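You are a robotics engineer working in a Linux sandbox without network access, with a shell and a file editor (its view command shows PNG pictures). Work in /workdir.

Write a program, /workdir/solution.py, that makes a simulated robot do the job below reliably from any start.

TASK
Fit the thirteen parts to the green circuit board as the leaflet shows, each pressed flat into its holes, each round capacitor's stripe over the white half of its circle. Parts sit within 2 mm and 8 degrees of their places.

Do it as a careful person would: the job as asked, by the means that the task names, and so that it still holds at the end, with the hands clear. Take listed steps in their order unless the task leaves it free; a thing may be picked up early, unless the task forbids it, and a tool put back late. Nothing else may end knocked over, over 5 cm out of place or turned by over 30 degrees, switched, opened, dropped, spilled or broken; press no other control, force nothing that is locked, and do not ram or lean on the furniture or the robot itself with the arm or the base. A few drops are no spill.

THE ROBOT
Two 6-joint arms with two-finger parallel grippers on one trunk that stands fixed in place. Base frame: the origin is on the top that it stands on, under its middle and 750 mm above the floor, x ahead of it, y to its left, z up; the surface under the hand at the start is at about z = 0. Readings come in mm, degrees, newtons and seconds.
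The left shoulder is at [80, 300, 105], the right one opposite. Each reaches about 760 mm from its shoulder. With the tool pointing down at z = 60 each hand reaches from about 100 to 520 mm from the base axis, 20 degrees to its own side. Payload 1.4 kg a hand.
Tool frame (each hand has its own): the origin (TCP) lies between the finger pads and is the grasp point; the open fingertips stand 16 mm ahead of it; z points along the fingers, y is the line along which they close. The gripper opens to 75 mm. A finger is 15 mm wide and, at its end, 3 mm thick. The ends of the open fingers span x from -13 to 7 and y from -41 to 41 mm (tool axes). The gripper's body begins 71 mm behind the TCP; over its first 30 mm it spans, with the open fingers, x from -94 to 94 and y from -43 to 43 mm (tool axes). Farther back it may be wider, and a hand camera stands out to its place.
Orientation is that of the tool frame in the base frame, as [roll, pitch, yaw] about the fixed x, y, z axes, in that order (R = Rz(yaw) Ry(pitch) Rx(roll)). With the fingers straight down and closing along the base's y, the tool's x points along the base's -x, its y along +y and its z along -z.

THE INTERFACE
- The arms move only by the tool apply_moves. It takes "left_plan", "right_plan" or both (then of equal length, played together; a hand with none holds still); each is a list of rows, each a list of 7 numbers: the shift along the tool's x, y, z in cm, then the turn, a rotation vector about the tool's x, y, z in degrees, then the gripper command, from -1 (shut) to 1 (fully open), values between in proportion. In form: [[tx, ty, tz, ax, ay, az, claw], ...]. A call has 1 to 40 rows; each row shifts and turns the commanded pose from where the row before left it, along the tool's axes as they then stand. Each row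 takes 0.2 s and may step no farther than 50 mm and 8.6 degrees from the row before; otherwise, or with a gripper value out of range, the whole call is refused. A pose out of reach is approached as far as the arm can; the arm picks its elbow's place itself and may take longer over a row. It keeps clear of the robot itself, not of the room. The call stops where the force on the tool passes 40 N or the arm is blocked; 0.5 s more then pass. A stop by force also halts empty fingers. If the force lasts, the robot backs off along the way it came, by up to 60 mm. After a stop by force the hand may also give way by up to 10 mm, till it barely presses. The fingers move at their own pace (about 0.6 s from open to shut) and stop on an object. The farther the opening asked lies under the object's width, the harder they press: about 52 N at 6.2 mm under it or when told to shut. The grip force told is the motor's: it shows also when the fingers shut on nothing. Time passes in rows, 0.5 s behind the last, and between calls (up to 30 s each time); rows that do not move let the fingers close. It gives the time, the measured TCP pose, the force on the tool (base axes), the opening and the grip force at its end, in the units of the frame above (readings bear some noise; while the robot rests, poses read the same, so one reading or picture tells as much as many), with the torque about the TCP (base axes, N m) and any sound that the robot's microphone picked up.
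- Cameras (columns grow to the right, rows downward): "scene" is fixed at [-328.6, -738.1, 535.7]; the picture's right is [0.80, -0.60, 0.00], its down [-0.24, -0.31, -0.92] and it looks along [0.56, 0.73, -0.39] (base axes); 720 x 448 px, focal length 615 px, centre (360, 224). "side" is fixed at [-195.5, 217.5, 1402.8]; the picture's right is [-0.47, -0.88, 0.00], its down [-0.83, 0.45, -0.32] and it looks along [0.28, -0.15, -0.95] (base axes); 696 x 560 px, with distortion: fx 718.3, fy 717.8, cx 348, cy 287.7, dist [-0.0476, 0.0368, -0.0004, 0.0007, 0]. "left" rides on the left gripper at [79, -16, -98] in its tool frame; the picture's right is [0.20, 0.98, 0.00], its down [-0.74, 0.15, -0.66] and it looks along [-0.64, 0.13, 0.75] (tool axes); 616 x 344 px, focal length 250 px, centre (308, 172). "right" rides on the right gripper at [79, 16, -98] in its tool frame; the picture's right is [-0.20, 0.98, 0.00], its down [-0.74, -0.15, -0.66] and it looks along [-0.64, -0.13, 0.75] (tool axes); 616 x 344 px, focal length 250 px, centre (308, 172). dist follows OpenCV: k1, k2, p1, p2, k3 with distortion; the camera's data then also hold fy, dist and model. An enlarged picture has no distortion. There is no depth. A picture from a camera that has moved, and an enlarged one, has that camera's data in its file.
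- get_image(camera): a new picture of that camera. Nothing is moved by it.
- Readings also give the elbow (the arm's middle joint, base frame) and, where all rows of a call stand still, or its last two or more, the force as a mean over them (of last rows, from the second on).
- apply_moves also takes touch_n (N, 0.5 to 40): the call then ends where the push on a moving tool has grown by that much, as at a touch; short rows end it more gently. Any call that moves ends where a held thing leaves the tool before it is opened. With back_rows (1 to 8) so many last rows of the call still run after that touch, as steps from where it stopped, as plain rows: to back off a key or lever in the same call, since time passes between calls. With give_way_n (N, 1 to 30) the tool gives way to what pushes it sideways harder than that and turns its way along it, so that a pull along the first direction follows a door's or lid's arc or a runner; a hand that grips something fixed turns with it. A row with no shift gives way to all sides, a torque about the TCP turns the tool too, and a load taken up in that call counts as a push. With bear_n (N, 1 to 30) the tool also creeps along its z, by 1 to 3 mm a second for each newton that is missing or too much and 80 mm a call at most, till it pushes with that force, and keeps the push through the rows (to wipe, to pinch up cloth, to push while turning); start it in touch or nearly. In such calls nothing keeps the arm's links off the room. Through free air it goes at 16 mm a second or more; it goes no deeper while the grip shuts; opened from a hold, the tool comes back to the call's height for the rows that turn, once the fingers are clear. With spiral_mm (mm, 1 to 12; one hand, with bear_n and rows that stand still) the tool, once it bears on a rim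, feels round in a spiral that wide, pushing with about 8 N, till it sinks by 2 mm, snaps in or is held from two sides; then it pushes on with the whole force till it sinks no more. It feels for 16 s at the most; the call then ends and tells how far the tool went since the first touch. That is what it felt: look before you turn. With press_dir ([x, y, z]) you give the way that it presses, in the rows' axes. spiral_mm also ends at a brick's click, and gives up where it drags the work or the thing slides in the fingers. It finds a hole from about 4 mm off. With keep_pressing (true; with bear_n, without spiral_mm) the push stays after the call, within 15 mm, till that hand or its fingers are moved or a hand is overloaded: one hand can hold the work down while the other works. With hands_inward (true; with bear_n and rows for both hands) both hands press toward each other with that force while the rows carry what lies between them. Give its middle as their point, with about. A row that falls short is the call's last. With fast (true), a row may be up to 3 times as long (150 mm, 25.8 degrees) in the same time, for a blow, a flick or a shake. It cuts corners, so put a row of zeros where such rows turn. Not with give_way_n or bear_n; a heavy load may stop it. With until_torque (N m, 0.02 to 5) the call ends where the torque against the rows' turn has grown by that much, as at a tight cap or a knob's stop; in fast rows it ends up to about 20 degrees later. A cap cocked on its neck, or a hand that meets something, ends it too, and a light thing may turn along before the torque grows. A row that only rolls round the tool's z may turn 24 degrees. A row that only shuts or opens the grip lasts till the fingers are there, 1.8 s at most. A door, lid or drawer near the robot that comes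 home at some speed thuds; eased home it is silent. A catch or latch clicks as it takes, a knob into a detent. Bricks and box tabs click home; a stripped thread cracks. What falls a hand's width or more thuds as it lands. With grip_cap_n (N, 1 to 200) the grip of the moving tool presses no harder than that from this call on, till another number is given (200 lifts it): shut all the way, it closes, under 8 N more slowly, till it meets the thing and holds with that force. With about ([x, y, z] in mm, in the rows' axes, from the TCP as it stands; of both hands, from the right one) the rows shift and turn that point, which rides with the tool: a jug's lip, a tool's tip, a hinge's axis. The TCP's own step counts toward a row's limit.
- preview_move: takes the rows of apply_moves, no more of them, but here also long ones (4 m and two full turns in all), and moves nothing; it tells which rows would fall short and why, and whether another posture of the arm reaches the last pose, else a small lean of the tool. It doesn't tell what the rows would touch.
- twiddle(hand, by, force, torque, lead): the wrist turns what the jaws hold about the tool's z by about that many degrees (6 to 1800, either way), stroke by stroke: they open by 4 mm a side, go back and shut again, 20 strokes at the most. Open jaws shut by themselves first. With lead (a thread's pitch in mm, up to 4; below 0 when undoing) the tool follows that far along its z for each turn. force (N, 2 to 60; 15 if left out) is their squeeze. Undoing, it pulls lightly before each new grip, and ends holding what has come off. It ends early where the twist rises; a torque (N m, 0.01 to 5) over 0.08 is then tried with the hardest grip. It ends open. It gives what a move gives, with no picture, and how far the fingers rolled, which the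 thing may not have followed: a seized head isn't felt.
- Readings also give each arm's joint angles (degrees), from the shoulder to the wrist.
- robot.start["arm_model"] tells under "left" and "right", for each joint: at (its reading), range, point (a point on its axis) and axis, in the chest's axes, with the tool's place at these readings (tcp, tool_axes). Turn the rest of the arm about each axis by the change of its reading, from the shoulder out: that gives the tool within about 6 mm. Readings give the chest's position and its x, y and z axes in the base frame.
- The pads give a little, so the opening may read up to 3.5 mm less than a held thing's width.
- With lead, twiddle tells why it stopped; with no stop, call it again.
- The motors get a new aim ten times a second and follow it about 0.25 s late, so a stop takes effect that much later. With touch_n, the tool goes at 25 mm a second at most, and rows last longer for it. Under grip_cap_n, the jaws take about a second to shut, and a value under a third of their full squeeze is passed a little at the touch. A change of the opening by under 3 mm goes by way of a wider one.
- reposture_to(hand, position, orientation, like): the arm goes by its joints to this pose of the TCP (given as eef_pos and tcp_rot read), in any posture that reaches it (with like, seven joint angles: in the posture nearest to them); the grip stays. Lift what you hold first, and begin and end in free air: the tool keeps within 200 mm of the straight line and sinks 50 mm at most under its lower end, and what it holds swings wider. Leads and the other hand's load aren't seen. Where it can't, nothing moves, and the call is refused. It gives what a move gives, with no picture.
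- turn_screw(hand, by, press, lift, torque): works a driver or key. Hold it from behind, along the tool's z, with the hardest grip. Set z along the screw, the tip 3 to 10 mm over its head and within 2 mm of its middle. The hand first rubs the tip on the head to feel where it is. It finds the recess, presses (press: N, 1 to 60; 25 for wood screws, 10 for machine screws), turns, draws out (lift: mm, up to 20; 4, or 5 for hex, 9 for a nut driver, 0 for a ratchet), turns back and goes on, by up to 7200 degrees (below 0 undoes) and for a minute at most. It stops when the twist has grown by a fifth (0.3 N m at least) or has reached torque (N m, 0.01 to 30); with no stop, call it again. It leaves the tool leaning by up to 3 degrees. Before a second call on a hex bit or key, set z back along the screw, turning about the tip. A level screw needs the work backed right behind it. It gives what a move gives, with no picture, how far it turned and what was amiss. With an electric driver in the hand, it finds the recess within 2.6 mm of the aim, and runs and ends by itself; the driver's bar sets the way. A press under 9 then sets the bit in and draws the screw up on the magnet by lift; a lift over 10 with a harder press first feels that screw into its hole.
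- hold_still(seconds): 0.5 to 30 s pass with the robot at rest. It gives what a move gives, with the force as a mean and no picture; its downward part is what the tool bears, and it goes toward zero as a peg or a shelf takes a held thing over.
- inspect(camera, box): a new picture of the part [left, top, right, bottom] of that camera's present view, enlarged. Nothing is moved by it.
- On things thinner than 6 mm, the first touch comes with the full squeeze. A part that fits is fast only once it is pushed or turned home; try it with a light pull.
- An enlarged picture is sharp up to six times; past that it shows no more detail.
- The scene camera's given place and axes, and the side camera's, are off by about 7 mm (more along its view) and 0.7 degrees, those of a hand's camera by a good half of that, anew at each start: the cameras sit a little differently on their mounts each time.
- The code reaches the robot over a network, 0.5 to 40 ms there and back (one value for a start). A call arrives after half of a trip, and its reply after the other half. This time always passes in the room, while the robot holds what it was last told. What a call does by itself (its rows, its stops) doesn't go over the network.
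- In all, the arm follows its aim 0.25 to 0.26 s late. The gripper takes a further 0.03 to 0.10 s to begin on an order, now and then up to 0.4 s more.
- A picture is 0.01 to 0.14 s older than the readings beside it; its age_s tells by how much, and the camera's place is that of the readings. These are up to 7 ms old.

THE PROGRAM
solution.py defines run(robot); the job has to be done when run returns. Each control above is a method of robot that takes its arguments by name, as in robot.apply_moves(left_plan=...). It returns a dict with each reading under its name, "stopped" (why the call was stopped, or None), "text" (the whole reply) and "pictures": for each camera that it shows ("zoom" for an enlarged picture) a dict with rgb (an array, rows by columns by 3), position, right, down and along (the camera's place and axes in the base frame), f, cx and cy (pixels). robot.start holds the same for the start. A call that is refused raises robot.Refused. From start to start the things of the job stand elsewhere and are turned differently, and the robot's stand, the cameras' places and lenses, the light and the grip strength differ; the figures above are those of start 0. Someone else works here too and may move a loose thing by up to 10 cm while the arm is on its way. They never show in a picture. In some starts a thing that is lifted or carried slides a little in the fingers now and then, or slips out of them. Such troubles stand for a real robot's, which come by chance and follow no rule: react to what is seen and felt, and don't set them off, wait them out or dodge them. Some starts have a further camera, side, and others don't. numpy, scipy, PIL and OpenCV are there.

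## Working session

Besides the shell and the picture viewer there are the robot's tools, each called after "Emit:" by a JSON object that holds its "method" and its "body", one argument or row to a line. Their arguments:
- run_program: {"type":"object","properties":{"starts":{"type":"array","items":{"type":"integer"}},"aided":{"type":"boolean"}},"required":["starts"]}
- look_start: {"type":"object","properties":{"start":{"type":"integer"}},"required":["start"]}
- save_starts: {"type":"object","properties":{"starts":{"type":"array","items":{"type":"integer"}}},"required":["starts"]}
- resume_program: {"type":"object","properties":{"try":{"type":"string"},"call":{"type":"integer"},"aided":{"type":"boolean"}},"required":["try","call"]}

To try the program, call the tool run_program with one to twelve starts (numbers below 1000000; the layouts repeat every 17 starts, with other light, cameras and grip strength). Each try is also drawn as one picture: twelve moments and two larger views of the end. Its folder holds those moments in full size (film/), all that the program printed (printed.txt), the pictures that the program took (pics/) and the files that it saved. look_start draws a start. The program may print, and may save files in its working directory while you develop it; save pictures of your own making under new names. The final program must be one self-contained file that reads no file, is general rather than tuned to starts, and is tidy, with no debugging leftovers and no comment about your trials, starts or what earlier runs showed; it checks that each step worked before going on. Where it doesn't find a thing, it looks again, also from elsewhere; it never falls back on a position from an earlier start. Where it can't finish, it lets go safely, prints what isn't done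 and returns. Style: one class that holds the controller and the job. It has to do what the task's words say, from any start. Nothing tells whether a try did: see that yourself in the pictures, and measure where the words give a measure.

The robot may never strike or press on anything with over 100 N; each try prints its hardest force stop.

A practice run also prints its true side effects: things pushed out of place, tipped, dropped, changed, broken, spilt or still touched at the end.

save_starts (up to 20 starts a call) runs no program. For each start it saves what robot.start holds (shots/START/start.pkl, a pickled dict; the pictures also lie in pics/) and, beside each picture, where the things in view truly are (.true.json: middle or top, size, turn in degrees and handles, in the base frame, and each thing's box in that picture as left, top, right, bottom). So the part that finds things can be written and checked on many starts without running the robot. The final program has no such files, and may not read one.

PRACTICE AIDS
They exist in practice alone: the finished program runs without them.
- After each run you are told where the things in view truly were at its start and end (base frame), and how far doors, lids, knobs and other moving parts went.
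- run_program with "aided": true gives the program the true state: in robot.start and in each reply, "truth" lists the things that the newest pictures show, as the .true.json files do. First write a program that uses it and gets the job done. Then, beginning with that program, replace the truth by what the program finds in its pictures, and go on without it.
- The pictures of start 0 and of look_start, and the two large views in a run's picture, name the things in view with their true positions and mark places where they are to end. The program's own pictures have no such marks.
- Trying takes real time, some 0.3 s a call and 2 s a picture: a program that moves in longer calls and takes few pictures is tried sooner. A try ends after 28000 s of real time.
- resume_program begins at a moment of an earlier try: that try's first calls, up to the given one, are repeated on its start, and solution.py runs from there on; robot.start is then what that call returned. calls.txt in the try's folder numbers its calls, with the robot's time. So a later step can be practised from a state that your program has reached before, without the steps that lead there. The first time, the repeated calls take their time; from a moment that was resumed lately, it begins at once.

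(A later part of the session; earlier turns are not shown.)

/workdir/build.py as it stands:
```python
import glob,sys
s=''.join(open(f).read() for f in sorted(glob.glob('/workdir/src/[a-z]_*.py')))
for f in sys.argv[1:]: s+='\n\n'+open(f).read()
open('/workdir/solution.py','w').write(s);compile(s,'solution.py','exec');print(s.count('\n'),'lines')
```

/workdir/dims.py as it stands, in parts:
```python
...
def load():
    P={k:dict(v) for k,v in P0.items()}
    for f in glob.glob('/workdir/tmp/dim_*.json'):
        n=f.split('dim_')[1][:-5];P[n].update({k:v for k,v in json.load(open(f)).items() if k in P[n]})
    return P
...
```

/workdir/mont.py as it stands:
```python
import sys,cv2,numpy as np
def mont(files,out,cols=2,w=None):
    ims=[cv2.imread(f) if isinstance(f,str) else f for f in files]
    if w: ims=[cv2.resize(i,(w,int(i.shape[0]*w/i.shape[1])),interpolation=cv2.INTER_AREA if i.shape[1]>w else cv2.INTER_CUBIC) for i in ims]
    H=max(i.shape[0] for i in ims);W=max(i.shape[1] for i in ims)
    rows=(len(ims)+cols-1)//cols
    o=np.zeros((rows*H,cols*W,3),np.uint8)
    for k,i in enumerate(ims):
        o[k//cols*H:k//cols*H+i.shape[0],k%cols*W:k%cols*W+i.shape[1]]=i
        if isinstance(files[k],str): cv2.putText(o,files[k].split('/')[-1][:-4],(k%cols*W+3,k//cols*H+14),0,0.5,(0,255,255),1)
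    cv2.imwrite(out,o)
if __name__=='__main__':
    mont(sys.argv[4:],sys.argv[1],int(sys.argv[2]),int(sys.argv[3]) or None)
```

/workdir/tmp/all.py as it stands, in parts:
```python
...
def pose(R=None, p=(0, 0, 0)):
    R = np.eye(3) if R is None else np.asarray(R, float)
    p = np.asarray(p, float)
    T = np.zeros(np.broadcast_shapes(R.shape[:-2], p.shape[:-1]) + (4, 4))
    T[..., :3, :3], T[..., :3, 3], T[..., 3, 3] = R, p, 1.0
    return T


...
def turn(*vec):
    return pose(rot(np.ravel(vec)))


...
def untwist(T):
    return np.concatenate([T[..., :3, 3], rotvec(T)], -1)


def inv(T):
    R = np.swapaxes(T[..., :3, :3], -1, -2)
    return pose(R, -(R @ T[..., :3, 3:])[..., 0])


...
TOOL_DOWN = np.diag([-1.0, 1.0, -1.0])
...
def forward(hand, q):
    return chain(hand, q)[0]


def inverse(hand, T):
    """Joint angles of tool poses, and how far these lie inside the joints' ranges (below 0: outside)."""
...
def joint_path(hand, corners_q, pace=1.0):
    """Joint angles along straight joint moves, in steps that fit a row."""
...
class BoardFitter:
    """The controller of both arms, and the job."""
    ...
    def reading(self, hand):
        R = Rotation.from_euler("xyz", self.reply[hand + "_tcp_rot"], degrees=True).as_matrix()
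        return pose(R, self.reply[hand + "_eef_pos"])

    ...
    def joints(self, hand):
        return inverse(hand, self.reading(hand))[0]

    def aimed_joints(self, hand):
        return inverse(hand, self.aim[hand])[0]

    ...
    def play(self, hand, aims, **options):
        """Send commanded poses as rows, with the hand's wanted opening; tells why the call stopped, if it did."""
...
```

```bash
cd /workdir && F='^left_\|^right_\|^time_s\|^ \|^$\|^left joints\|^12 time'; grep -v "$F" runs/012_start0/log.txt | cut -c1-200 | awk '/large capacitor found/{p=1} p' | tail -n +17; echo ======; grep -v "$F" runs/012_start23/log.txt | cut -c1-170 | sed 's/miss \[.*\] sup/sup/'
```

```text
9 want [-0.25 -0.08] tips [-1.29  1.7  -3.39] rot [ 1.34  1.39 -0.43] kin [ 0.6  -0.39 -3.76] F [0.7, -4.2, 1.8] miss [-0.09 -0.32 -0.1   0.43 -0.08 -0.94] sup 0.88 0.66
10 want [-0.37 -0.13] tips [-1.45  1.85 -2.21] rot [ 0.46  0.43 -0.81] kin [ 1.91 -1.01 -2.76] F [2.0, -3.8, 1.7] miss [ 0.12 -0.12  0.02  0.04 -0.31  0.09] sup 0.87 0.63
11 want [-0.7   0.25] tips [ 1.66 -1.83 -0.61] rot [-1.21 -1.41  1.43] kin [-1.35  0.01 -0.77] F [-0.4, -3.8, 3.2] miss [-0.15  0.22  0.42 -0.36 -0.18 -0.01] sup 0.85 0.73
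12 want [ 0.82 -0.52] tips [ 0.16 -0.03 -3.83] rot [-0.13  0.65  0.15] kin [-0.22  0.24 -4.15] F [0.1, -3.4, 0.8] miss [ 0.09 -0.38  0.26 -0.18  0.01 -0.16] sup 0.87 0.73
13 want [-0.07 -0.02] tips [ 0.06  0.09 -3.82] rot [-0.42  0.3  -0.24] kin [ 0.44 -0.15 -4.11] F [1.2, -3.9, 1.4] miss [ 0.2  -0.33  0.25 -0.13  0.32  0.25] sup 0.88 0.74
before spiral [ 0.24 -0.05  0.99 -0.15  0.61 -0.02]
after spiral [-0.02 -0.01 -0.17  0.08 -0.05  0.03] 2.3999999999999773 grip [ 0.98 -0.46  0.18 -0.54 -0.86  0.83] q-aim [0.26 0.8  0.97 0.53 0.82 0.88]
pressed [-0.01  0.03 -0.09  0.03 -0.2   0.01] q-aim [ 0.29  0.3   1.96 -0.47  0.85  0.91]
20 (None, [-0.5, -2.4, 15.4], [])
pressed [-0.    0.04 -0.06  0.03 -0.24 -0.02] q-aim [ 0.4  -0.49  3.44 -2.    1.14  0.91]
28 (None, [-2.8, -0.9, 21.8], [])
pressed [ 0.02 -0.01 -0.15  0.03 -0.29  0.06] q-aim [ 0.7  -1.26  4.92 -3.5   1.75  0.98]
released [ 0.78  0.47  6.34 -6.05  1.83  1.08]
lifted [  0.58   0.82  12.84 -11.81   1.16   1.  ]
reposture 0.6999999999999886 [-0.89 -0.54 -0.11  0.3  -0.    0.1 ] 31.5
transformer found [2.39 1.08 0.14] 0.5522209544634133 64.49615411255604 tilt 17.095950619593406
hover err [-0.09  0.53  2.47  0.32  0.29  0.05]
hover fit [ 0.32  0.49  0.41 -0.05  0.27  0.06] 0.6643288438997965
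land err [-0.48 -2.98  3.    0.5   0.19  0.07] [-0.2  -0.14 -0.52  0.17  0.24 -0.17]
grip 35.2 36.0 51.8
in hand [ 2.29  1.13 -0.58 -0.12  0.42 -0.01] 0.7046575472838738 [0.06 0.06 0.14 0.15 0.24 0.17]
board fix [-0.71 -0.09 -0.05 -0.08 -0.05 -0.05] 0.7151579398109539 522.5123033885618
0 want [0. 0.] tips [-3.22  0.39 -0.14] rot [ 0.12  0.48 -0.32] kin [-0.13  2.65 -0.36] F [2.2, -5.6, 2.7] miss [ 0.09  0.15  0.26 -0.68 -0.18  0.37] sup 0.74 0.69
1 want [-0.  0.] tips [-0.72 -0.24 -0.2 ] rot [0.08 0.2  0.09] kin [ 0.56  0.53 -0.35] F [1.9, -4.3, 1.3] miss [-0.06 -0.07  0.61 -0.73 -0.11 -0.16] sup 0.74 0.66
2 want [-0.  0.] tips [-1.77 -0.1  -0.23] rot [0.35 0.34 0.04] kin [ 0.69  1.36 -0.23] F [3.8, -4.9, 2.4] miss [-0.1   0.13  0.31 -0.63 -0.33 -0.23] sup 0.75 0.67
3 want [-0.  0.] tips [-2.7  -0.7  -0.16] rot [-0.07  0.35 -0.38] kin [ 0.71  2.3  -0.19] F [3.2, -5.1, 3.1] miss [ 0.07  0.13  0.28 -0.7   0.08  0.35] sup 0.74 0.69
4 want [-0.89  0.06] tips [ 0.66  0.01 -0.96] rot [-0.06 -0.44 -0.1 ] kin [ 0.28 -0.57 -1.35] F [1.7, -4.9, 1.4] miss [ 0.04 -0.25  0.69 -0.27  0.38 -0.02] sup 0.76 0.69
5 want [ 0.58 -0.41] tips [ 0.59  0.03 -1.76] rot [ 0.24 -0.53 -0.06] kin [ 0.6  -0.65 -1.79] F [2.9, -3.7, 1.1] miss [ 0.06  0.36 -0.5   0.52  0.14 -0.09] sup 0.76 0.69
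6 want [-0.05  0.38] tips [-0.88 -0.91 -0.17] rot [-0.06  0.25  0.31] kin [1.21 0.75 0.02] F [2.2, -4.5, 2.5] miss [-0.02  0.41 -0.18 -0.2   0.26 -0.33] sup 0.75 0.67
7 want [-0.11 -0.16] tips [ 0.39  0.04 -3.11] rot [ 0.3  -0.46 -0.12] kin [ 0.79 -0.24 -3.1 ] F [1.7, -3.5, 0.7] miss [-0.01  0.18 -0.45  0.53  0.1  -0.11] sup 0.75 0.68
8 want [ 0.53 -0.13] tips [-1.04 -0.7  -0.17] rot [-0.07  0.24  0.09] kin [ 0.74  0.8  -0.25] F [2.3, -4.7, 3.7] miss [ 0.07  0.19  0.14 -0.43  0.15 -0.1 ] sup 0.74 0.67
9 want [-0.26 -0.52] tips [ 0.56 -0.03 -1.21] rot [ 0.12 -0.68 -0.09] kin [ 0.53 -0.3  -1.28] F [2.6, -4.4, 0.4] miss [ 0.07  0.19 -0.09  0.25  0.24 -0.1 ] sup 0.76 0.68
10 want [ 0.18 -0.22] tips [ 0.93 -0.06 -0.78] rot [0.03 0.01 0.37] kin [ 0.36 -1.02 -0.98] F [2.6, -3.7, 1.0] miss [ 0.04  0.03  0.32 -0.14  0.24 -0.35] sup 0.76 0.68
11 want [0.17 0.24] tips [-1.13 -0.62 -0.26] rot [0.29 0.13 0.06] kin [ 1.05  0.91 -0.25] F [2.9, -4.9, 3.2] miss [-0.09  0.3  -0.06 -0.32 -0.09 -0.32] sup 0.75 0.66
12 want [ 0.83 -0.02] tips [ 0.78 -0.04 -0.93] rot [ 0.15 -0.1  -0.04] kin [ 0.53 -0.77 -1.  ] F [2.1, -4.2, 1.4] miss [-0.03  0.06  0.23 -0.23  0.   -0.2 ] sup 0.75 0.69
13 want [-0.44 -0.15] tips [ 0.42  0.13 -3.6 ] rot [ 0.18 -0.09  0.01] kin [ 0.53 -0.46 -3.63] F [2.0, -5.6, 1.6] miss [ 0.01 -0.32  0.32  0.01  0.13 -0.13] sup 0.74 0.69
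before spiral [ 1.47 -1.3   4.58 -0.24 -0.06 -0.11]
after spiral [ 3.1  -2.24  5.59  1.66 -4.07 -0.84] 17.899999999999977 grip [ 2.34  0.87 -0.29 -0.12  0.4  -0.04] q-aim [ 0.46 -4.15  9.   -6.97  0.55  0.02]
lifted [  0.49  -4.14  14.58 -11.34   0.56  -0.05]
before spiral [-0.77 -1.52  4.66 -0.6   0.05 -0.26]
after spiral [ 0.34 -0.32  0.4   0.17 -0.5  -0.59] 7.0 grip [ 2.46  0.5   0.17 -0.21  0.27 -0.06] q-aim [ 0.58  1.03  1.06 -0.18  1.31  0.4 ]
pressed [ 0.31 -0.27  0.35  0.16 -0.49 -0.63] q-aim [ 0.54  0.48  2.1  -1.12  1.28  0.41]
20 (None, [0.9, -5.9, 13.9], [])
pressed [ 0.33 -0.29  0.35  0.14 -0.53 -0.67] q-aim [ 0.56 -0.46  3.89 -2.75  1.29  0.51]
28 (None, [0.0, -3.9, 20.4], [])
pressed [ 0.31 -0.29  0.35  0.15 -0.52 -0.67] q-aim [ 0.53 -0.86  4.84 -3.75  1.27  0.51]
released [ 0.67 -1.11  4.77 -3.52  1.44  0.52]
lifted [  0.12  -1.95  16.83 -14.26   1.47   0.15]
reposture 0.8000000000000114 [-0.39 -0.66 -1.01  0.2  -0.2   0.01] 42.6
======
board [268.79 -72.09  22.  ] [  0.     0.   -89.99] 41 127.1
inlet found [-6.27 -1.16 -1.39] 0.6942486759662699 22.89723491948689 tilt 19.332372511439246
hover err [ 0.45 -1.44  1.08  0.47  0.   -0.47]
hover fit [2.21 0.28 0.12 1.18 0.03 0.65] 0.7164049318122993
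land err [ 1.77 -1.02  0.86 -0.08  0.47 -0.16] [-0.06  0.19 -0.4   0.26 -0.44 -0.2 ]
grip 23.1 24.0 57.3
in hand [-0.41 -0.55  0.91 -0.45  0.09  0.64] 0.8021999437383222 [0.14 0.26 0.19 0.3  0.49 0.7 ]
board fix [ 0.49 -0.49  0.15 -0.02 -0.01 -0.09] 0.8610682624451849 286.8305807934158
0 want [-0.  0.] tips [-5.11 -2.58 -1.78] rot [-0.03  1.1  -0.22] kin [ 4.71 -2.37 -2.04] F [1.1, -3.1, 1.7] sup 0.85 0.76
1 want [-0. -0.] tips [-1.31 -2.66 -0.72] rot [-0.09 -0.5  -0.53] kin [ 1.68 -2.73 -1.19] F [0.8, -3.0, 1.4] sup 0.87 0.74
2 want [-0.  0.] tips [-0.73  0.25 -4.63] rot [0.38 1.96 0.41] kin [ 0.42  0.48 -4.84] F [-0.2, -2.4, 1.4] sup 0.86 0.76
3 want [ 0. -0.] tips [-0.06 -0.86 -2.02] rot [ 0.13 -1.14 -1.06] kin [ 0.72 -0.58 -2.57] F [1.6, -2.7, 3.3] sup 0.87 0.78
4 want [0.45 0.65] tips [ 1.1   0.55 -4.72] rot [-0.19 -0.19 -0.46] kin [-0.87  0.98 -4.96] F [1.5, -2.8, 0.9] sup 0.87 0.75
5 want [-0.69 -0.3 ] tips [ 1.05  0.25 -4.72] rot [-0.08 -0.06 -0.52] kin [-1.12  0.44 -4.96] F [2.1, -3.5, 0.2] sup 0.87 0.73
6 want [-0.92  0.49] tips [ 1.12  0.54 -4.84] rot [-0.19 -0.47 -0.91] kin [-0.58  0.88 -5.33] F [1.2, -2.8, 1.2] sup 0.88 0.75
7 want [-0.32 -0.22] tips [-0.47  0.14 -4.73] rot [0.18 1.03 0.32] kin [ 0.24  0.28 -4.97] F [0.5, -4.0, 0.7] sup 0.86 0.74
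8 want [-0.81  0.09] tips [-0.09  0.05 -4.93] rot [-0.34  0.09 -0.08] kin [ 0.49  0.41 -5.15] F [0.4, -3.4, -0.4] sup 0.86 0.72
9 want [-0.45 -0.08] tips [ 1.09  0.41 -4.59] rot [ 0.11 -1.87 -0.97] kin [-0.    0.72 -4.94] F [1.0, -2.9, 1.3] sup 0.88 0.74
10 want [-0.94 -0.64] tips [ 1.09  0.03 -4.93] rot [-0.15 -0.33 -0.68] kin [-0.92  0.14 -5.4 ] F [1.2, -1.8, 0.6] sup 0.87 0.76
11 want [0.52 0.33] tips [ 2.27  1.01 -2.03] rot [ 0.22 -0.34 -0.36] kin [-2.25  1.15 -2.07] F [0.4, -1.5, 4.4] sup 0.87 0.77
12 want [ 0.43 -0.21] tips [ 2.09  0.07 -2.13] rot [-0.19 -0.34 -0.53] kin [-1.83  0.29 -2.67] F [0.0, -1.2, 2.1] sup 0.87 0.78
13 want [-0.72  0.3 ] tips [ 3.04  1.69 -1.94] rot [ 0.38 -0.78 -0.49] kin [-2.63  1.56 -2.26] F [1.0, -2.4, 2.7] sup 0.87 0.78
before spiral [ 2.88  0.48  2.7   0.05 -0.14 -0.37]
after spiral [ 2.76  0.57  2.56 -1.2  -0.17 -0.45] 16.80000000000001 grip [ 0.07 -0.44  0.62  0.1  -1.53  0.13] q-aim [ 0.16 -0.56 -1.45  2.31 -0.14  0.06]
pressed [ 2.78  0.51  2.5  -1.28 -0.17 -0.49] q-aim [ 0.17 -0.53 -1.43  2.25 -0.14  0.17]
20 (None, [-0.3, -1.2, 21.0], [])
pressed [ 2.79  0.52  2.32 -1.13 -0.12 -0.59] q-aim [ 0.16 -0.54 -1.22  2.05  0.09  0.17]
28 (None, [-1.6, -1.8, 24.6], [])
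pressed [ 2.7   0.52  2.34 -0.28 -0.35 -0.78] q-aim [ 0.41 -1.07 -0.31  1.13  0.58  0.32]
released [ 0.42 -1.37 -0.53  1.6   0.67  0.23]
lifted [ 0.33  1.78  7.18 -9.33  0.39  0.14]
reposture 0.6999999999999886 [ 0.48 -0.51 -0.21 -0.    0.2   0.  ] 29.7
choke found [-6.19 -4.16 -3.31] 0.6272989314473599 286.73156389900004 tilt 0.2356747763464161
hover err [-0.23 -1.27  2.1   0.33  0.17 -0.06]
hover fit [ 2.35 -1.72  0.97  0.26 -0.89 -0.42] 0.7303902170920342
land err [ 2.25  1.13  2.18 -0.03  0.53 -0.25] [ 0.18 -0.24 -0.2   0.03 -0.24 -0.04]
grip 23.1 24.0 56.9
in hand [-0.81  1.54  0.59  0.28 -0.32  0.6 ] 0.7347806761993191 [0.04 0.21 0.32 0.32 0.22 0.23]
board fix [ 0.74 -0.21  0.33  0.01 -0.25  0.01] 0.8701395306228814 436.2707977130848
0 want [ 0. -0.] tips [-3.14 -4.03 -2.33] rot [-0.33  1.05 -0.2 ] kin [ 3.72  2.64 -2.3 ] F [2.5, -3.4, 0.5] sup 0.88 0.60
1 want [ 0. -0.] tips [ 0.45 -0.42 -2.65] rot [-0.17 -0.02  0.24] kin [ 0.19  0.01 -2.74] F [2.4, -3.4, 1.1] sup 0.88 0.62
2 want [0. 0.] tips [-1.78 -0.38 -2.6 ] rot [ 0.07  0.42 -0.27] kin [ 0.21  1.89 -2.63] F [2.5, -3.4, 2.7] sup 0.88 0.63
3 want [0. 0.] tips [-1.59 -1.65 -2.43] rot [-0.54  0.14 -0.08] kin [ 1.    1.77 -2.61] F [2.0, -2.8, 2.4] sup 0.88 0.61
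4 want [0.73 0.61] tips [ 0.29 -0.06 -2.57] rot [ 0.38  0.17 -0.42] kin [ 0.01  0.09 -2.58] F [1.7, -3.6, 1.3] sup 0.88 0.61
5 want [-0.13 -0.56] tips [ 0.55 -0.33 -2.69] rot [-0.37  0.   -0.15] kin [ 0.04 -0.33 -2.69] F [2.1, -2.1, 1.3] sup 0.88 0.64
6 want [ 0.93 -0.46] tips [ 2.48 -0.12 -2.63] rot [ 0.25 -0.31 -0.15] kin [ 0.07 -1.7  -2.54] F [3.0, -3.0, 1.7] sup 0.87 0.64
7 want [ 0.42 -0.49] tips [ 1.97 -2.2  -2.16] rot [-2.32  0.07 -0.  ] kin [ 0.82 -1.66 -2.19] F [2.2, -3.0, 0.8] sup 0.87 0.58
8 want [1.6  0.44] tips [ 0.72  1.14 -2.87] rot [ 2.    0.42 -0.59] kin [-0.56 -0.68 -2.82] F [2.5, -2.4, 1.9] sup 0.88 0.61
9 want [0.05 0.13] tips [ 2.03  0.54 -2.75] rot [ 0.42 -0.61 -0.53] kin [-0.36 -1.22 -2.88] F [2.7, -3.7, 1.3] sup 0.88 0.61
10 want [0.9  0.39] tips [ 0.88  1.16 -2.62] rot [ 0.68  0.74 -0.12] kin [-1.14 -0.97 -2.56] F [2.5, -4.4, 1.0] sup 0.88 0.60
11 want [-0.65 -1.1 ] tips [ 0.41 -0.06 -2.5 ] rot [ 0.52 -0.02 -0.41] kin [ 0.16  0.02 -2.54] F [2.5, -3.0, 1.9] sup 0.88 0.63
12 want [-0.37  0.36] tips [ 1.41  0.28 -2.35] rot [ 0.2   0.24 -0.15] kin [-0.45 -1.2  -2.35] F [2.6, -3.2, 1.6] sup 0.87 0.62
13 want [-0.68 -0.36] tips [ 0.04  0.27 -2.52] rot [ 0.31 -0.22 -0.34] kin [-0.16  0.29 -2.35] F [2.6, -2.8, 1.7] sup 0.88 0.64
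before spiral [ 4.91  1.02  2.14  0.05 -0.26 -0.26]
after spiral [ 5.72  1.41  1.97 -0.39 -2.16  1.19] 17.80000000000001 grip [-0.94  1.77  0.09 -0.1   0.2   0.82] q-aim [-0.01  0.39  1.44 -1.14 -0.6  -0.3 ]
pressed [ 5.77  1.38  2.05 -0.19 -2.2   1.16] q-aim [-0.03  0.33  1.6  -1.33 -0.65 -0.22]
20 (None, [1.3, 1.1, 17.3], [])
pressed [ 5.77  1.34  2.02  0.   -2.39  1.09] q-aim [-0.04  0.18  1.98 -1.78 -0.69 -0.22]
28 (None, [1.5, 3.5, 24.0], [])
pressed [ 5.83  1.4   1.89  0.02 -2.95  1.09] q-aim [-0.06 -0.15  2.58 -2.35 -0.79 -0.24]
released [-0.31  0.58  3.38 -4.57 -1.2  -0.37]
lifted [-0.4   0.64  6.67 -6.91 -1.07 -0.46]
reposture 0.6999999999999886 [ 1.31  1.81  0.15 -0.4   0.4  -0.03] 30.1
large capacitor found [-10.21  -6.66  -0.49] 0.7568569167451275 79.42578664844848 tilt 19.976983304439116
hover err [ 3.06  1.56  1.45  0.56 -0.22 -2.28]
hover fit [-0.16  0.77 -0.6  -0.11  0.14  0.48] 0.8262034067595468
land err [ 3.86  1.24  2.37  0.99 -0.   -2.44] [ 0.71  0.36 -0.88  0.37  0.75 -1.32]
grip 23.8 25.0 57.4
in hand [ 1.62  0.21 -0.57  0.36 -0.85  1.24] 0.8425678823717432 [0.03 0.1  0.18 0.18 0.15 0.3 ]
board fix [-0.19  0.44 -0.02  0.03 -0.02  0.1 ] 0.7935388298068711 361.851879413444
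0 want [0. 0.] tips [-4.2  -4.75  0.58] rot [-1.02 -1.17  0.91] kin [-1.11 -6.48  0.35] F [2.2, -3.6, 2.8] sup 0.89 0.80
1 want [ 0. -0.] tips [-12.73   0.26  -0.73] rot [0.17 2.25 0.86] kin [  4.29 -10.61   0.36] F [1.4, -3.4, 2.6] sup 0.80 0.81
2 want [-0. -0.] tips [-5.21  1.88 -0.74] rot [0.21 0.88 0.14] kin [ 3.09 -3.69  0.12] F [2.5, -3.0, 2.2] sup 0.83 0.82
3 want [0. 0.] tips [-1.17  1.94 -0.82] rot [0.07 0.2  0.24] kin [1.71 0.   0.04] F [2.3, -3.3, 2.1] sup 0.88 0.81
4 want [-0.14  0.3 ] tips [ 0.87  0.7  -0.93] rot [-0.19 -0.31  0.03] kin [ 0.43  1.07 -0.36] F [1.6, -3.2, 1.2] sup 0.89 0.83
5 want [ 0.4 -0.3] tips [ 0.55  0.03 -1.57] rot [-0.13 -0.18 -0.05] kin [ 0.05  0.72 -1.09] F [1.6, -3.4, 2.9] sup 0.83 0.83
6 want [-0.32  0.18] tips [ 0.9   0.19 -1.29] rot [-0.16 -0.06 -0.17] kin [ 0.77  1.14 -0.69] F [1.4, -2.8, 2.5] sup 0.82 0.83
7 want [0.07 0.22] tips [ 0.04 -0.15 -4.97] rot [-0.26  0.2   0.18] kin [ 1.43  0.28 -4.16] F [1.9, -2.2, -0.5] sup 0.82 0.80
8 want [-0.13 -0.32] tips [ 0.53 -0.78 -1.43] rot [ 0.18 -0.61 -0.59] kin [ 0.54 -0.27 -0.84] F [2.0, -3.1, 2.1] sup 0.79 0.84
9 want [0.52 0.45] tips [ 0.63 -0.39 -1.56] rot [-0.12  0.07 -0.04] kin [ 1.36  0.18 -0.91] F [0.7, -2.3, 1.9] sup 0.79 0.84
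10 want [-0.09 -0.1 ] tips [ 0.27 -0.28 -3.08] rot [-0.15  0.26 -0.2 ] kin [ 1.36  0.36 -2.49] F [2.3, -3.3, 1.2] sup 0.79 0.82
11 want [0.89 0.25] tips [ 0.56 -0.71 -1.49] rot [-0.28  0.21 -0.15] kin [ 0.69  0.48 -1.01] F [1.9, -3.0, 2.0] sup 0.80 0.84
12 want [0.72 0.42] tips [ 0.42 -0.57 -1.7 ] rot [-0.25  0.07 -0.32] kin [ 1.31  0.26 -1.09] F [2.1, -3.4, 1.4] sup 0.79 0.84
13 want [ 0.25 -0.34] tips [ 0.54 -0.17 -1.66] rot [-0.   -0.2  -0.36] kin [ 0.52  0.18 -1.21] F [2.5, -3.2, 2.1] sup 0.80 0.83
before spiral [ 0.92 -0.46  3.47 -0.41  0.23 -0.19]
after spiral [ 0.06 -0.14 -0.23  0.3  -0.54 -0.07] 3.900000000000034 grip [ 0.86  0.3  -0.8   0.1   0.75  2.  ] q-aim [-1.18 -1.59  4.73 -1.83  0.9   1.93]
pressed [ 0.02 -0.13 -0.19  0.29 -0.55 -0.16] q-aim [-1.03 -2.11  5.74 -2.84  0.98  1.86]
20 (None, [2.3, -0.7, 15.4], [])
pressed [ 0.08 -0.16 -0.22  0.28 -0.61 -0.1 ] q-aim [-0.79 -3.    7.23 -4.35  1.29  2.03]
28 (None, [0.6, 1.1, 21.6], [])
pressed [ 0.09 -0.1  -0.18  0.3  -0.74 -0.06] q-aim [-0.37 -3.91  8.91 -6.22  2.11  2.65]
released [-0.54 -4.12  8.75 -5.89  2.3   2.57]
lifted [ -0.08  -2.74  18.72 -15.19   1.55   2.87]
reposture 0.7000000000000455 [ 0.32  0.4  -1.35  0.    0.1   0.01] 30.4
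transformer found [-5.99 -1.92  0.32] 0.6239272873059314 83.16309907368156 tilt 0.4185006274661488
hover err [-2.66  2.9   1.35 -0.37 -0.33  0.33]
hover fit [-0.84 -0.91 -0.21 -0.49 -0.09 -0.07] 0.7106513926166658
land err [ 2.2   0.03  0.97  0.22  0.4  -0.13] [ 0.19 -0.22 -0.06 -0.17 -0.12  0.12]
grip 34.3 38.0 57.3
in hand [ 1.13  0.52  0.09  0.77 -0.32  0.02] 0.7443132278832009 [0.04 0.09 0.11 0.12 0.11 0.12]
Traceback (most recent call last):
<run_path>.Trouble: the left arm was stopped on its way
```

```bash
cd /workdir && ls runs/012_start0 runs/012_start0/film; cat runs/012_start0/calls.txt | sed -n 150,200p | cut -c1-250
```

```text
runs/012_start0:
calls.txt
film
film.png
log.txt
pics
printed.txt
solution.py
views.pkl

runs/012_start0/film:
00_0s.png
01_26s.png
02_49s.png
03_66s.png
04_95s.png
05_126s.png
06_163s.png
07_203s.png
08_254s.png
09_314s.png
10_390s.png
11_481s.png
150 207.8 s apply_moves
151 207.8 s inspect
152 209.2 s apply_moves
153 209.3 s inspect
154 210.7 s apply_moves
155 210.7 s inspect
156 212.1 s apply_moves
157 212.1 s inspect
158 214.2 s apply_moves
159 215.7 s apply_moves
160 216.4 s reposture_to
161 217.6 s apply_moves
162 220.6 s apply_moves
163 220.6 s inspect
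164 223.6 s apply_moves
165 223.6 s inspect
166 226.3 s apply_moves
167 226.3 s inspect
168 228.5 s apply_moves
169 229.6 s apply_moves
170 231.4 s apply_moves
171 231.4 s inspect
172 234.6 s apply_moves
173 236.3 s apply_moves
174 236.4 s inspect
175 238.0 s apply_moves
176 238.0 s inspect
177 239.4 s apply_moves
178 241.0 s apply_moves
179 241.0 s inspect
180 242.4 s apply_moves
181 244.0 s apply_moves
182 244.0 s inspect
183 245.6 s apply_moves
184 247.2 s apply_moves
185 247.2 s inspect
186 248.6 s apply_moves
187 250.4 s apply_moves
188 250.4 s inspect
189 252.0 s apply_moves
190 253.6 s apply_moves
191 253.6 s inspect
192 255.0 s apply_moves
193 256.6 s apply_moves
194 256.6 s inspect
195 258.0 s apply_moves
196 259.6 s apply_moves
197 259.6 s inspect
198 261.0 s apply_moves
199 262.5 s apply_moves
200 262.6 s inspect
```

```bash
cd /workdir && export OMP_NUM_THREADS=1 && cat > t_ins1.py <<'E'
from dev import *
import sys
for st in (0,23):
    V=pickle.load(open(f'runs/012_start{st}/views.pkl','rb'))
    for name in ('inlet','large capacitor','transformer'):
        vs=[v for v in V if v.tag==('peck',name)]
        if not vs: continue
        print(st,name)
        g0=None
        for v in vs[-6:]:
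            g=inv(v.tool)@v.part
            if g0 is None:g0=g;t0=inv(v.board)@v.tool;k0=v.tool
            print(' grip',untwist(g@inv(g0)),'tool in board',untwist(inv(t0)@inv(v.board)@v.tool),'kin',untwist(inv(k0)@v.tool),'trail',v.trail)
E
python3 t_ins1.py; ls runs/009_start0; python3 - <<'E'
import json,glob
t=json.load(open(glob.glob('/workdir/shots/0/**/*side.true.json',recursive=True)[0]))
for x in (t if isinstance(t,list) else t['things']): print({k:x[k] for k in x if k!='box'})
E
```

```text
0 inlet
 grip [ 0. -0. -0.  0.  0.  0.] tool in board [-0. -0. -0.  0.  0.  0.] kin [0. 0. 0. 0. 0. 0.] trail [ 0.53  1.91 -1.05  0.9   0.84  1.07]
 grip [-0.12  0.02  0.11 -0.2   0.1  -0.11] tool in board [-0.5  -0.34 -1.76 -0.12  0.02 -0.08] kin [-0.37 -0.37 -1.98 -0.13  0.   -0.09] trail [ 0.45  1.88 -0.95  1.    0.74  0.87]
 grip [-0.   -0.13 -0.57  0.04  1.76 -0.4 ] tool in board [ 0.21  0.16  2.22  0.32 -1.08  0.16] kin [ 0.91  0.83  2.78  0.32 -0.98  0.12] trail [-0.01  1.27  0.82 -0.69 -0.05  0.08]
 grip [ 0.06 -0.22 -0.76 -0.26  1.7  -0.46] tool in board [ 0.22  0.09  2.42  0.18 -1.28  0.1 ] kin [ 0.08  1.12  3.46  0.09 -1.35  0.06] trail [-0.    1.08  1.19 -1.28 -0.03  0.13]
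 grip [-0.11 -0.09 -0.7   0.08  2.11 -0.49] tool in board [ 0.32  0.05  2.45 -0.07 -1.68  0.08] kin [-0.19  1.27  3.97 -0.15 -1.76  0.06] trail [ 0.    0.74  1.75 -1.91 -0.02  0.11]
 grip [-0.41 -0.03 -0.64  0.19  2.96 -0.51] tool in board [ 0.48 -0.02  2.48 -0.47 -2.42  0.13] kin [ 0.79  0.39  5.85 -0.49 -2.37  0.07] trail [ 0.02 -0.12  3.3  -3.23 -0.02  0.08]
0 large capacitor
 grip [ 0. -0. -0.  0.  0.  0.] tool in board [ 0.  0.  0.  0. -0. -0.] kin [0. 0. 0. 0. 0. 0.] trail [ 0.13  1.58 -1.04  2.24  0.51  0.82]
 grip [ 0.03  0.01 -0.06  0.12 -0.05 -0.04] tool in board [-0.44  0.24 -0.06  0.12  0.38 -0.18] kin [-0.73  0.63 -0.18  0.09  0.38 -0.13] trail [ 0.3   1.63 -0.64  1.98  0.89  1.13]
 grip [ 0.03  0.07 -0.02  0.31  0.06 -0.31] tool in board [-0.39 -0.46  1.07 -0.76  0.34  0.03] kin [-0.73  0.03  1.06 -0.77  0.43  0.14] trail [0.27 0.74 1.05 0.45 0.83 0.84]
 grip [ 0.14  0.1  -0.25  0.68 -0.12 -0.33] tool in board [-0.4  -0.55  1.22 -1.26  0.42  0.07] kin [-0.88 -0.05  1.93 -1.28  0.53  0.15] trail [ 0.29  0.3   1.96 -0.46  0.85  0.85]
 grip [ 0.23  0.23 -0.42  1.5  -0.58 -0.44] tool in board [-0.48 -0.69  1.37 -2.13  0.88  0.21] kin [-0.86 -0.05  2.92 -2.15  0.97  0.28] trail [ 0.4  -0.51  3.47 -2.02  1.15  0.84]
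 grip [ 0.3   0.38 -0.46  2.26 -1.38 -0.74] tool in board [-0.58 -0.85  1.51 -2.93  1.67  0.42] kin [-1.31  0.03  3.4  -3.    1.72  0.5 ] trail [ 0.7  -1.3   4.98 -3.55  1.74  0.92]
0 transformer
 grip [-0.  0. -0.  0.  0.  0.] tool in board [ 0. -0. -0. -0. -0. -0.] kin [0. 0. 0. 0. 0. 0.] trail [ 0.44 -4.15  9.   -6.98  0.48 -0.1 ]
 grip [-0.05  0.03  0.06  0.22  0.06  0.12] tool in board [-1.81  1.44  0.95 -4.37  2.22 -0.01] kin [-1.97  2.95  1.13 -4.73  2.44 -0.18] trail [ 0.45  1.81 -1.46  2.47  0.89  0.78]
 grip [ 0.23 -0.06 -0.5   0.13  0.09 -0.  ] tool in board [-1.92  1.18  5.92 -3.68  1.43  0.36] kin [-2.03  2.46  6.44 -3.96  1.5   0.25] trail [ 0.57  0.99  1.12 -0.24  1.29  0.41]
 grip [ 0.13 -0.1  -0.53 -0.25  0.33  0.11] tool in board [-1.87  1.26  5.99 -3.31  1.2   0.29] kin [-2.17  2.58  6.78 -3.56  1.25  0.14] trail [ 0.54  0.48  2.1  -1.12  1.29  0.42]
 grip [ 0.05 -0.22 -0.7  -0.91  0.81  0.27] tool in board [-1.78  1.39  6.15 -2.59  0.74  0.17] kin [-1.9   2.44  7.64 -2.82  0.79  0.04] trail [ 0.57 -0.45  3.88 -2.76  1.29  0.44]
 grip [ 0.02 -0.3  -0.83 -1.38  1.07  0.36] tool in board [-1.75  1.47  6.28 -2.14  0.47  0.09] kin [-2.16  2.12  8.71 -2.36  0.5  -0.03] trail [ 0.55 -0.87  4.86 -3.78  1.3   0.43]
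23 inlet
 grip [-0.  0. -0.  0.  0.  0.] tool in board [0. 0. 0. 0. 0. 0.] kin [0. 0. 0. 0. 0. 0.] trail [ 0.52  0.96 -0.68  1.11  1.07  0.93]
 grip [ 0.01  0.03 -0.01 -0.25  0.03 -0.18] tool in board [-0.12 -1.14 -0.02  0.59  0.61  0.07] kin [-0.27 -1.11 -0.13  0.55  0.51  0.1 ] trail [ 0.4  -1.24 -0.61  1.48  0.83  0.72]
 grip [ 0.01  0.06 -0.01 -0.21  0.02 -0.27] tool in board [ 0.01 -0.68  0.14  1.8   0.58  0.29] kin [-1.28 -1.52  0.36  1.65  0.52  0.64] trail [ 0.19 -0.63 -1.36  2.21 -0.09  0.02]
 grip [ 0.01  0.03 -0.01 -0.12  0.02 -0.24] tool in board [-0.02 -0.69  0.19  1.78  0.59  0.29] kin [-1.39 -1.64  0.67  1.64  0.53  0.56] trail [ 0.21 -0.6  -1.33  2.16 -0.07  0.11]
 grip [-0.01  0.05  0.02 -0.12  0.01 -0.21] tool in board [-0.02 -0.75  0.34  1.62  0.64  0.36] kin [-0.89 -1.21  1.42  1.53  0.59  0.54] trail [ 0.17 -0.61 -1.14  1.96  0.08  0.09]
 grip [ 0.05  0.04 -0.07 -0.19 -0.02 -0.25] tool in board [ 0.08 -1.02  0.41  0.84  0.44  0.56] kin [-0.45 -1.67  2.25  0.81  0.41  0.62] trail [ 0.42 -1.15 -0.21  1.03  0.58  0.27]
23 large capacitor
 grip [-0.  0. -0.  0.  0.  0.] tool in board [ 0.  0. -0. -0.  0.  0.] kin [0. 0. 0. 0. 0. 0.] trail [-1.16 -0.8   2.27  0.28  0.87  1.83]
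 grip [ 0.02 -0.01 -0.02  0.02  0.   -0.04] tool in board [-0.3   0.62 -0.33  0.47 -0.28 -0.22] kin [-0.23  0.84 -0.42  0.45 -0.28 -0.18] trail [-1.26 -0.33  1.89  0.76  0.73  1.84]
 grip [ 0.01  0.02 -0.02  0.14  0.06 -0.29] tool in board [ 0.61 -0.7   3.22 -0.59  0.15  0.08] kin [ 0.14 -1.21  3.68 -0.38  0.18  0.12] trail [-1.14 -1.62  4.77 -1.86  0.99  1.84]
 grip [ 0.05  0.07 -0.12  0.65 -0.08 -0.39] tool in board [ 0.6  -0.78  3.27 -1.09  0.27  0.27] kin [-0.57 -1.18  4.71 -0.89  0.33  0.37] trail [-1.01 -2.18  5.85 -2.94  1.02  1.84]
 grip [ 0.11  0.18 -0.21  1.39 -0.67 -0.68] tool in board [ 0.52 -0.88  3.41 -1.9   0.84  0.51] kin [-1.24 -1.3   5.21 -1.66  0.84  0.59] trail [-0.77 -3.05  7.32 -4.44  1.34  2.02]
 grip [ 0.31  0.29 -0.26  2.03 -1.71 -0.71] tool in board [ 0.38 -1.04  3.42 -2.66  1.86  0.52] kin [-1.51 -1.31  6.16 -2.42  1.84  0.57] trail [-0.37 -3.91  8.91 -6.21  2.11  2.57]
calls.txt
film
film.png
out.pkl
pics
printed.txt
solution.py
{'name': 'black mains inlet', 'centre': [102.0, 91.0, 8.0], 'size': [16.0, 24.0, 20.0], 'yaw': -80.0, 'tilt': 19, 'foot_top_z': [-4.0, 19.0]}
{'name': 'yellow film capacitor', 'centre': [99.0, 155.0, 5.0], 'size': [10.0, 26.0, 24.0], 'yaw': -158.0, 'tilt': 90, 'foot_top_z': [0.0, 10.0]}
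{'name': 'blue varistor', 'centre': [369.0, -25.0, 4.0], 'size': [8.0, 18.0, 24.0], 'yaw': -114.0, 'tilt': 90, 'foot_top_z': [0.0, 8.0]}
{'name': 'mains choke', 'centre': [331.0, 337.0, 14.0], 'size': [24.0, 18.0, 28.0], 'yaw': -103.0, 'tilt': 0, 'foot_top_z': [0.0, 28.0]}
{'name': 'large black capacitor', 'centre': [173.0, 55.0, 18.0], 'size': [25.0, 25.0, 37.0], 'yaw': -27.0, 'tilt': 0, 'foot_top_z': [0.0, 37.0]}
{'name': 'silver heat sink', 'centre': [112.0, 9.0, 7.0], 'size': [36.0, 14.0, 37.0], 'yaw': 173.0, 'tilt': 90, 'foot_top_z': [0.0, 14.0]}
{'name': 'yellow transformer', 'centre': [338.0, 73.0, 21.0], 'size': [36.0, 38.0, 34.0], 'yaw': 179.0, 'tilt': 17, 'foot_top_z': [-1.0, 43.0]}
{'name': 'black heat sink', 'centre': [177.0, -85.0, 7.0], 'size': [36.0, 14.0, 37.0], 'yaw': 135.0, 'tilt': 90, 'foot_top_z': [0.0, 14.0]}
{'name': 'green terminal block', 'centre': [201.0, -139.0, 8.0], 'size': [12.0, 16.0, 20.0], 'yaw': 62.0, 'tilt': 27, 'foot_top_z': [-4.0, 21.0]}
{'name': 'copper rod coil', 'centre': [345.0, -215.0, 7.0], 'size': [13.0, 13.0, 26.0], 'yaw': -133.0, 'tilt': 90, 'foot_top_z': [0.0, 13.0]}
{'name': 'small green capacitor', 'centre': [374.0, -186.0, 6.0], 'size': [13.0, 13.0, 30.0], 'yaw': -131.0, 'tilt': 90, 'foot_top_z': [0.0, 13.0]}
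{'name': 'small green capacitor', 'centre': [412.0, -289.0, 6.0], 'size': [13.0, 13.0, 30.0], 'yaw': 53.0, 'tilt': 90, 'foot_top_z': [0.0, 13.0]}
{'name': 'small green capacitor', 'centre': [421.0, -360.0, 6.0], 'size': [13.0, 13.0, 30.0], 'yaw': 65.0, 'tilt': 90, 'foot_top_z': [0.0, 13.0]}
{'name': 'small spares box', 'centre': [445.0, 299.0, 51.0], 'size': [58.0, 86.0, 34.0], 'yaw': -91.0, 'tilt': 0, 'foot_top_z': [34.0, 68.0]}
{'name': 'small spares box', 'centre': [448.0, 235.0, 51.0], 'size': [58.0, 86.0, 34.0], 'yaw': -90.0, 'tilt': 0, 'foot_top_z': [34.0, 68.0]}
{'name': 'small spares box', 'centre': [451.0, 363.0, 51.0], 'size': [58.0, 86.0, 34.0], 'yaw': -92.0, 'tilt': 0, 'foot_top_z': [34.0, 68.0]}
```

```bash
cd /workdir && cat fr.py; sed -n 1,60p runs/009_start0/solution.py | cut -c1-260; python3 - <<'E'
import pickle
d=pickle.load(open('/workdir/runs/009_start0/out.pkl','rb'));print(type(d),len(d)); print(d[0] if isinstance(d,list) else list(d))
E
```

```text
from devcal import *
np.set_printoptions(precision=2,suppress=True,linewidth=200)
for run in('005_start0','005_start1','008_start0','008_start1','008_start2'):
    D=pickle.load(open(f'runs/{run}/log.pkl','rb'))
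    for h in HANDS:
        H=[x for x in D['hist'] if x['h']==h]
        qc=np.array([inverse(h,x['cmd'])[0] for x in H]);q=np.array([np.array(x['read'][h+'_joint angles'])[JOINT_COLUMNS] for x in H])
        dq=np.diff(qc,axis=0);e=(q-qc)[1:];tau=gravity_torque(h,q[1:]);out=[]
        for j in range(6):
            k=np.abs(dq[:,j])>4;s=np.sign(dq[k,j])
            A=np.c_[s*0+1,s,tau[k,j],s*np.abs(tau[k,j])]
            c=np.linalg.solve(A.T@A+np.diag([0,0,1e-2,1e-2]),A.T@e[k,j]);out.append(f"{c} {np.std(e[k,j]-A@c):.2f}")
        print(run,h,len(H));print('   '+' | '.join(out))
import sys; sys.path.insert(0,'/workdir')
from rig import Rig
from devcal import *
def run(robot):
    c=Rig(robot);rng=np.random.default_rng(1);out=[]
    def play(h,qs,tag=None,**k):
        c.qc[h]=qs[-1];c.play(h,list(forward(h,np.array(qs))),quiet=True,**k)
        if tag: out.append((tag,qs[-1],c.q(h),pose(Rotation.from_euler('xyz',c.last[h+'_tcp_rot'],degrees=True).as_matrix(),c.last[h+'_eef_pos']),c.last['time_s'],c.last[h+'_wrist_force']))
    h='left'
    for pi,p0 in enumerate(([280,100,90],)):
        T0=pose(turn(0,0,-40)[:3,:3]@TOOL_DOWN,p0);c.goq(h,inverse(h,shift(0,0,25)@T0)[0],quiet=True)
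        for n in(2,4,8,16):
            for i in range(14):
                d=np.zeros(3) if i<4 else rng.uniform(-2,2,3)*[1,1,0]
                q=inverse(h,shift(d)@T0)[0];qa=inverse(h,shift(d+[0,0,25])@T0)[0]
                s=np.where(np.abs(q-qa)>.3,np.sign(q-qa),1);qb=q-s*np.maximum(np.abs(q-qa),[1.5,4,4,4,4,4])
                a=c.qc[h]
                play(h,[a+(qb-a)*t for t in(.5,1,1)]+[qb+(q-qb)*t for t in np.arange(1,n+1)/n]+[q],('land',n,i))
                if i==13:
                    for k in range(3): play(h,[q]*3,('still',n,k))
        for per in(1,2):
          for m in(6,12):
            for i in range(10):
                q=inverse(h,shift(rng.uniform(-3,3,3))@T0)[0]
                amp=np.array([.9,2.4,2.4,2.4,2.4,2.4])
                play(h,[q+amp*[1,1,-1,1,1,1]*(-1)**k*(1-k/m*.7) for k in range(m) for _ in range(per)]+[q],('dither',per*100+m,i))
    pickle.dump(out,open('out.pkl','wb'))
    # two hands
    for h in HANDS:c.goq(h,inverse(h,pose(TOOL_DOWN,[280,300*SIDE[h],140]))[0],quiet=True)
    TA=forward('right',np.array([20.69,-8.54,131.84,25.95,42.54,68.65]));TB=TA@pose(np.array([[0,-1,0],[0,0,1],[-1,0,0.]]).T@np.eye(3))
    z=np.array([-1,0,0.]);x=np.array([0,-1,0.]);TB=TA@pose(np.stack([x,np.cross(z,x),z],1))
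    c.g['right']=-.3;c.g['left']=-.3
    c.goq('right',inverse('right',TA)[0]);
    for back in(120,80,50,35,25,15,5):
        c.goq('left',inverse('left',TB@shift(0,0,-back))[0],still=2);print(c.last['text'][:0],[ (k,v) for k,v in c.last.items() if k not in robot.start])
        c.pic('left',tag=back);c.pic('right',tag=back);c.pic('scene',tag=back)
    c.goq('left',inverse('left',TB@shift(0,0,-120))[0])
    c.g['left']=1;c.g['right']=1
    for h in HANDS:c.goq(h,inverse(h,pose(TOOL_DOWN,[280,300*SIDE[h],140]))[0],quiet=True)
    # portraits of the right gripper
    import rig
    for g in(-1,0.):
      for roll in(0,45,90,135,180):
        TA=pose(turn(0,0,roll-45)[:3,:3]@TOOL_DOWN,[270,-120,110]);q,room=inverse('right',TA)
        if room<0:print('no',roll);continue
        c.g['right']=g;c.goq('right',q,quiet=True)
        tgt=carry(TA,[[-15,0,-30]])[0]
        if roll==0 and g==-1:
            N=200000;q=rng.uniform(JOINT_LOW+4,JOINT_HIGH-4,(N,6));T=forward('left',q);C=T@camera_mount('left');v=tgt-C[:,:3,3];d=np.linalg.norm(v,axis=1);P=carry(T,rig.GP)
            ok=(P[...,2].min(1)>60)&(P[...,0].max(1)<380)&(np.hypot(P[...,0],P[...,1]).min(1)>110)&(P[...,1].min(1)>30)&(d<300)&(np.hypot(P[...,0]-60,P[...,1]-300).min(1)>110)
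            l=np.einsum('ni,nij->nj',v,C[:,:3,:3]);ok&=(l[:,2]>0)&(np.abs(l[:,0]/l[:,2])<.6)&(l[:,1]/l[:,2]>-.4)&(l[:,1]/l[:,2]<0)
            k=np.where(ok)[0];i=k[np.argmin(np.abs(v[k,2]/d[k])+np.abs(v[k,0]/d[k]))];print(len(k),q[i],C[i,:3,3]);c.goq('left',q[i],quiet=True)
        p=c.pic('left',tag=('por',g,roll));u,v=brd0.pj(p,camT(p),[tgt])[0]
        c.pic('left',[u-125,v-70,u+125,v+70],tag=('porz',g,roll))
        u,v=brd0.pj(p,camT(p),carry(TA,[[0,0,-5]]))[0];c.pic('left',[u-62,v-35,u+62,v+35],tag=('porzz',g,roll))
    c.save()
<class 'list'> 108
(('land', 2, 0), array([41.98063575, 15.54022154, 94.83362213, 69.62615633, 90.        ,
        1.98063575]), array([41.7, 15. , 93.6, 70.8, 89.2,  1.4]), array([[-7.61496552e-01,  6.48168069e-01, -1.07527953e-03,
         2.80200000e+02],
       [ 6.48084364e-01,  7.61369315e-01, -1.74190453e-02,
         9.91000000e+01],
       [-1.04717841e-02, -1.39614148e-02, -9.99847699e-01,
         9.82000000e+01],
       [ 0.00000000e+00,  0.00000000e+00,  0.00000000e+00,
         1.00000000e+00]]), 4.3, [0.7, -0.2, 1.3])
```

```bash
cd /workdir && cat > x_stair.py <<'E'
import pickle
def run(robot):
    c=BoardFitter(robot);out=[];h='left'
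    q0=inverse(h,pose(turn(0,0,-40)[:3,:3]@TOOL_DOWN,[280,200,130]))[0]
    c.play(h,forward(h,joint_path(h,[c.aimed_joints(h),q0+5,q0])))
    def rec(tag):out.append((tag,c.aimed_joints(h),c.joints(h),c.reading(h),c.reply['time_s'],c.reply[h+'_wrist_force'],c.reply[h+'_torque'],c.reply.get(h+'_mean force')))
    rec('start');q=q0.copy()
    for j in range(6):
        st=.1 if j==0 else .2
        for s,n in((1,22),(-1,22)):
            for i in range(n):
                q[j]+=s*st;c.play(h,forward(h,q[None]));rec((j,s,i))
    pickle.dump(out,open('out.pkl','wb'))
E
python3 build.py x_stair.py
```

```text
1426 lines
```

Emit:
{"method": "run_program", "body": {
  "starts": [0,23],
  "aided": true
}}

```text
start 0: the program ran to its end; ended at 200 s after 265 calls; force stops 0; side effects: none; picture: runs/013_start0/film.png
truly, at the start (base frame, mm): black mains inlet middle [102.0, 91.0, 8.0], turned -80.0 degrees; yellow film capacitor middle [99.0, 155.0, 5.0], turned -158.0 degrees; blue varistor middle [369.0, -25.0, 4.0], turned -114.0 degrees; mains choke middle [331.0, 337.0, 14.0], turned -103.0 degrees; large black capacitor middle [173.0, 55.0, 18.0], turned -27.0 degrees; silver heat sink middle [112.0, 9.0, 7.0], turned 173.0 degrees; yellow transformer middle [338.0, 73.0, 21.0], turned 179.0 degrees; black heat sink middle [177.0, -85.0, 7.0], turned 135.0 degrees; green terminal block middle [201.0, -139.0, 8.0], turned 62.0 degrees; copper rod coil middle [345.0, -215.0, 7.0], turned -133.0 degrees; small green capacitor middle [374.0, -186.0, 6.0], turned -131.0 degrees; small green capacitor middle [412.0, -289.0, 6.0], turned 53.0 degrees; small green capacitor middle [421.0, -360.0, 6.0], turned 65.0 degrees; small spares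 box middle [445.0, 299.0, 51.0], turned -91.0 degrees; small spares box middle [448.0, 235.0, 51.0], turned -90.0 degrees; small spares box middle [451.0, 363.0, 51.0], turned -92.0 degrees
truly, at the end (base frame, mm): black mains inlet middle [102.0, 91.0, 8.0], turned -80.0 degrees; yellow film capacitor middle [99.0, 155.0, 5.0], turned -158.0 degrees; blue varistor middle [369.0, -25.0, 4.0], turned -114.0 degrees; mains choke middle [331.0, 337.0, 14.0], turned -103.0 degrees; large black capacitor middle [173.0, 55.0, 18.0], turned -27.0 degrees; silver heat sink middle [112.0, 9.0, 7.0], turned 173.0 degrees; yellow transformer middle [338.0, 73.0, 21.0], turned 179.0 degrees; black heat sink middle [177.0, -85.0, 7.0], turned 135.0 degrees; green terminal block middle [201.0, -139.0, 8.0], turned 62.0 degrees; copper rod coil middle [345.0, -215.0, 7.0], turned -133.0 degrees; small green capacitor middle [374.0, -186.0, 6.0], turned -131.0 degrees; small green capacitor middle [412.0, -289.0, 6.0], turned 53.0 degrees; small green capacitor middle [421.0, -360.0, 6.0], turned 65.0 degrees; small spares box middle [448.0, 235.0, 51.0], turned -90.0 degrees; small spares box middle [445.0, 235.0, 17.0], turned -92.0 degrees; small spares box middle [445.0, 299.0, 51.0], turned -91.0 degrees

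start 23: the program ran to its end; ended at 192 s after 265 calls; force stops 0; side effects: none; picture: runs/013_start23/film.png
truly, at the start (base frame, mm): black mains inlet middle [229.0, 305.0, 8.0], turned -77.0 degrees; yellow film capacitor middle [36.0, 73.0, 5.0], turned -109.0 degrees; blue varistor middle [372.0, 77.0, 4.0], turned 179.0 degrees; mains choke middle [159.0, -53.0, 14.0], turned -15.0 degrees; large black capacitor middle [101.0, -48.0, 18.0], turned -36.0 degrees; silver heat sink middle [354.0, 308.0, 7.0], turned 69.0 degrees; yellow transformer middle [334.0, 152.0, 27.0], turned -80.0 degrees; black heat sink middle [130.0, -395.0, 7.0], turned 124.0 degrees; green terminal block middle [127.0, 23.0, 6.0], turned 52.0 degrees; copper rod coil middle [134.0, -182.0, 7.0], turned 163.0 degrees; small green capacitor middle [350.0, -10.0, 6.0], turned -148.0 degrees; small green capacitor middle [431.0, -313.0, 6.0], turned -54.0 degrees; small green capacitor middle [115.0, -229.0, 6.0], turned -43.0 degrees; small spares box middle [445.0, 299.0, 51.0], turned -91.0 degrees; small spares box middle [448.0, 235.0, 51.0], turned -90.0 degrees; small spares box middle [451.0, 363.0, 51.0], turned -92.0 degrees
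truly, at the end (base frame, mm): black mains inlet middle [229.0, 305.0, 8.0], turned -77.0 degrees; yellow film capacitor middle [36.0, 73.0, 5.0], turned -109.0 degrees; blue varistor middle [372.0, 77.0, 4.0], turned 179.0 degrees; mains choke middle [159.0, -53.0, 14.0], turned -15.0 degrees; large black capacitor middle [101.0, -48.0, 18.0], turned -36.0 degrees; silver heat sink middle [354.0, 308.0, 7.0], turned 69.0 degrees; yellow transformer middle [334.0, 152.0, 27.0], turned -80.0 degrees; black heat sink middle [130.0, -395.0, 7.0], turned 124.0 degrees; green terminal block middle [127.0, 23.0, 6.0], turned 52.0 degrees; copper rod coil middle [134.0, -182.0, 7.0], turned 163.0 degrees; small green capacitor middle [350.0, -10.0, 6.0], turned -148.0 degrees; small green capacitor middle [431.0, -313.0, 6.0], turned -54.0 degrees; small green capacitor middle [115.0, -229.0, 6.0], turned -43.0 degrees; small spares box middle [448.0, 235.0, 51.0], turned -90.0 degrees; small spares box middle [445.0, 235.0, 17.0], turned -92.0 degrees; small spares box middle [445.0, 299.0, 51.0], turned -91.0 degrees
```

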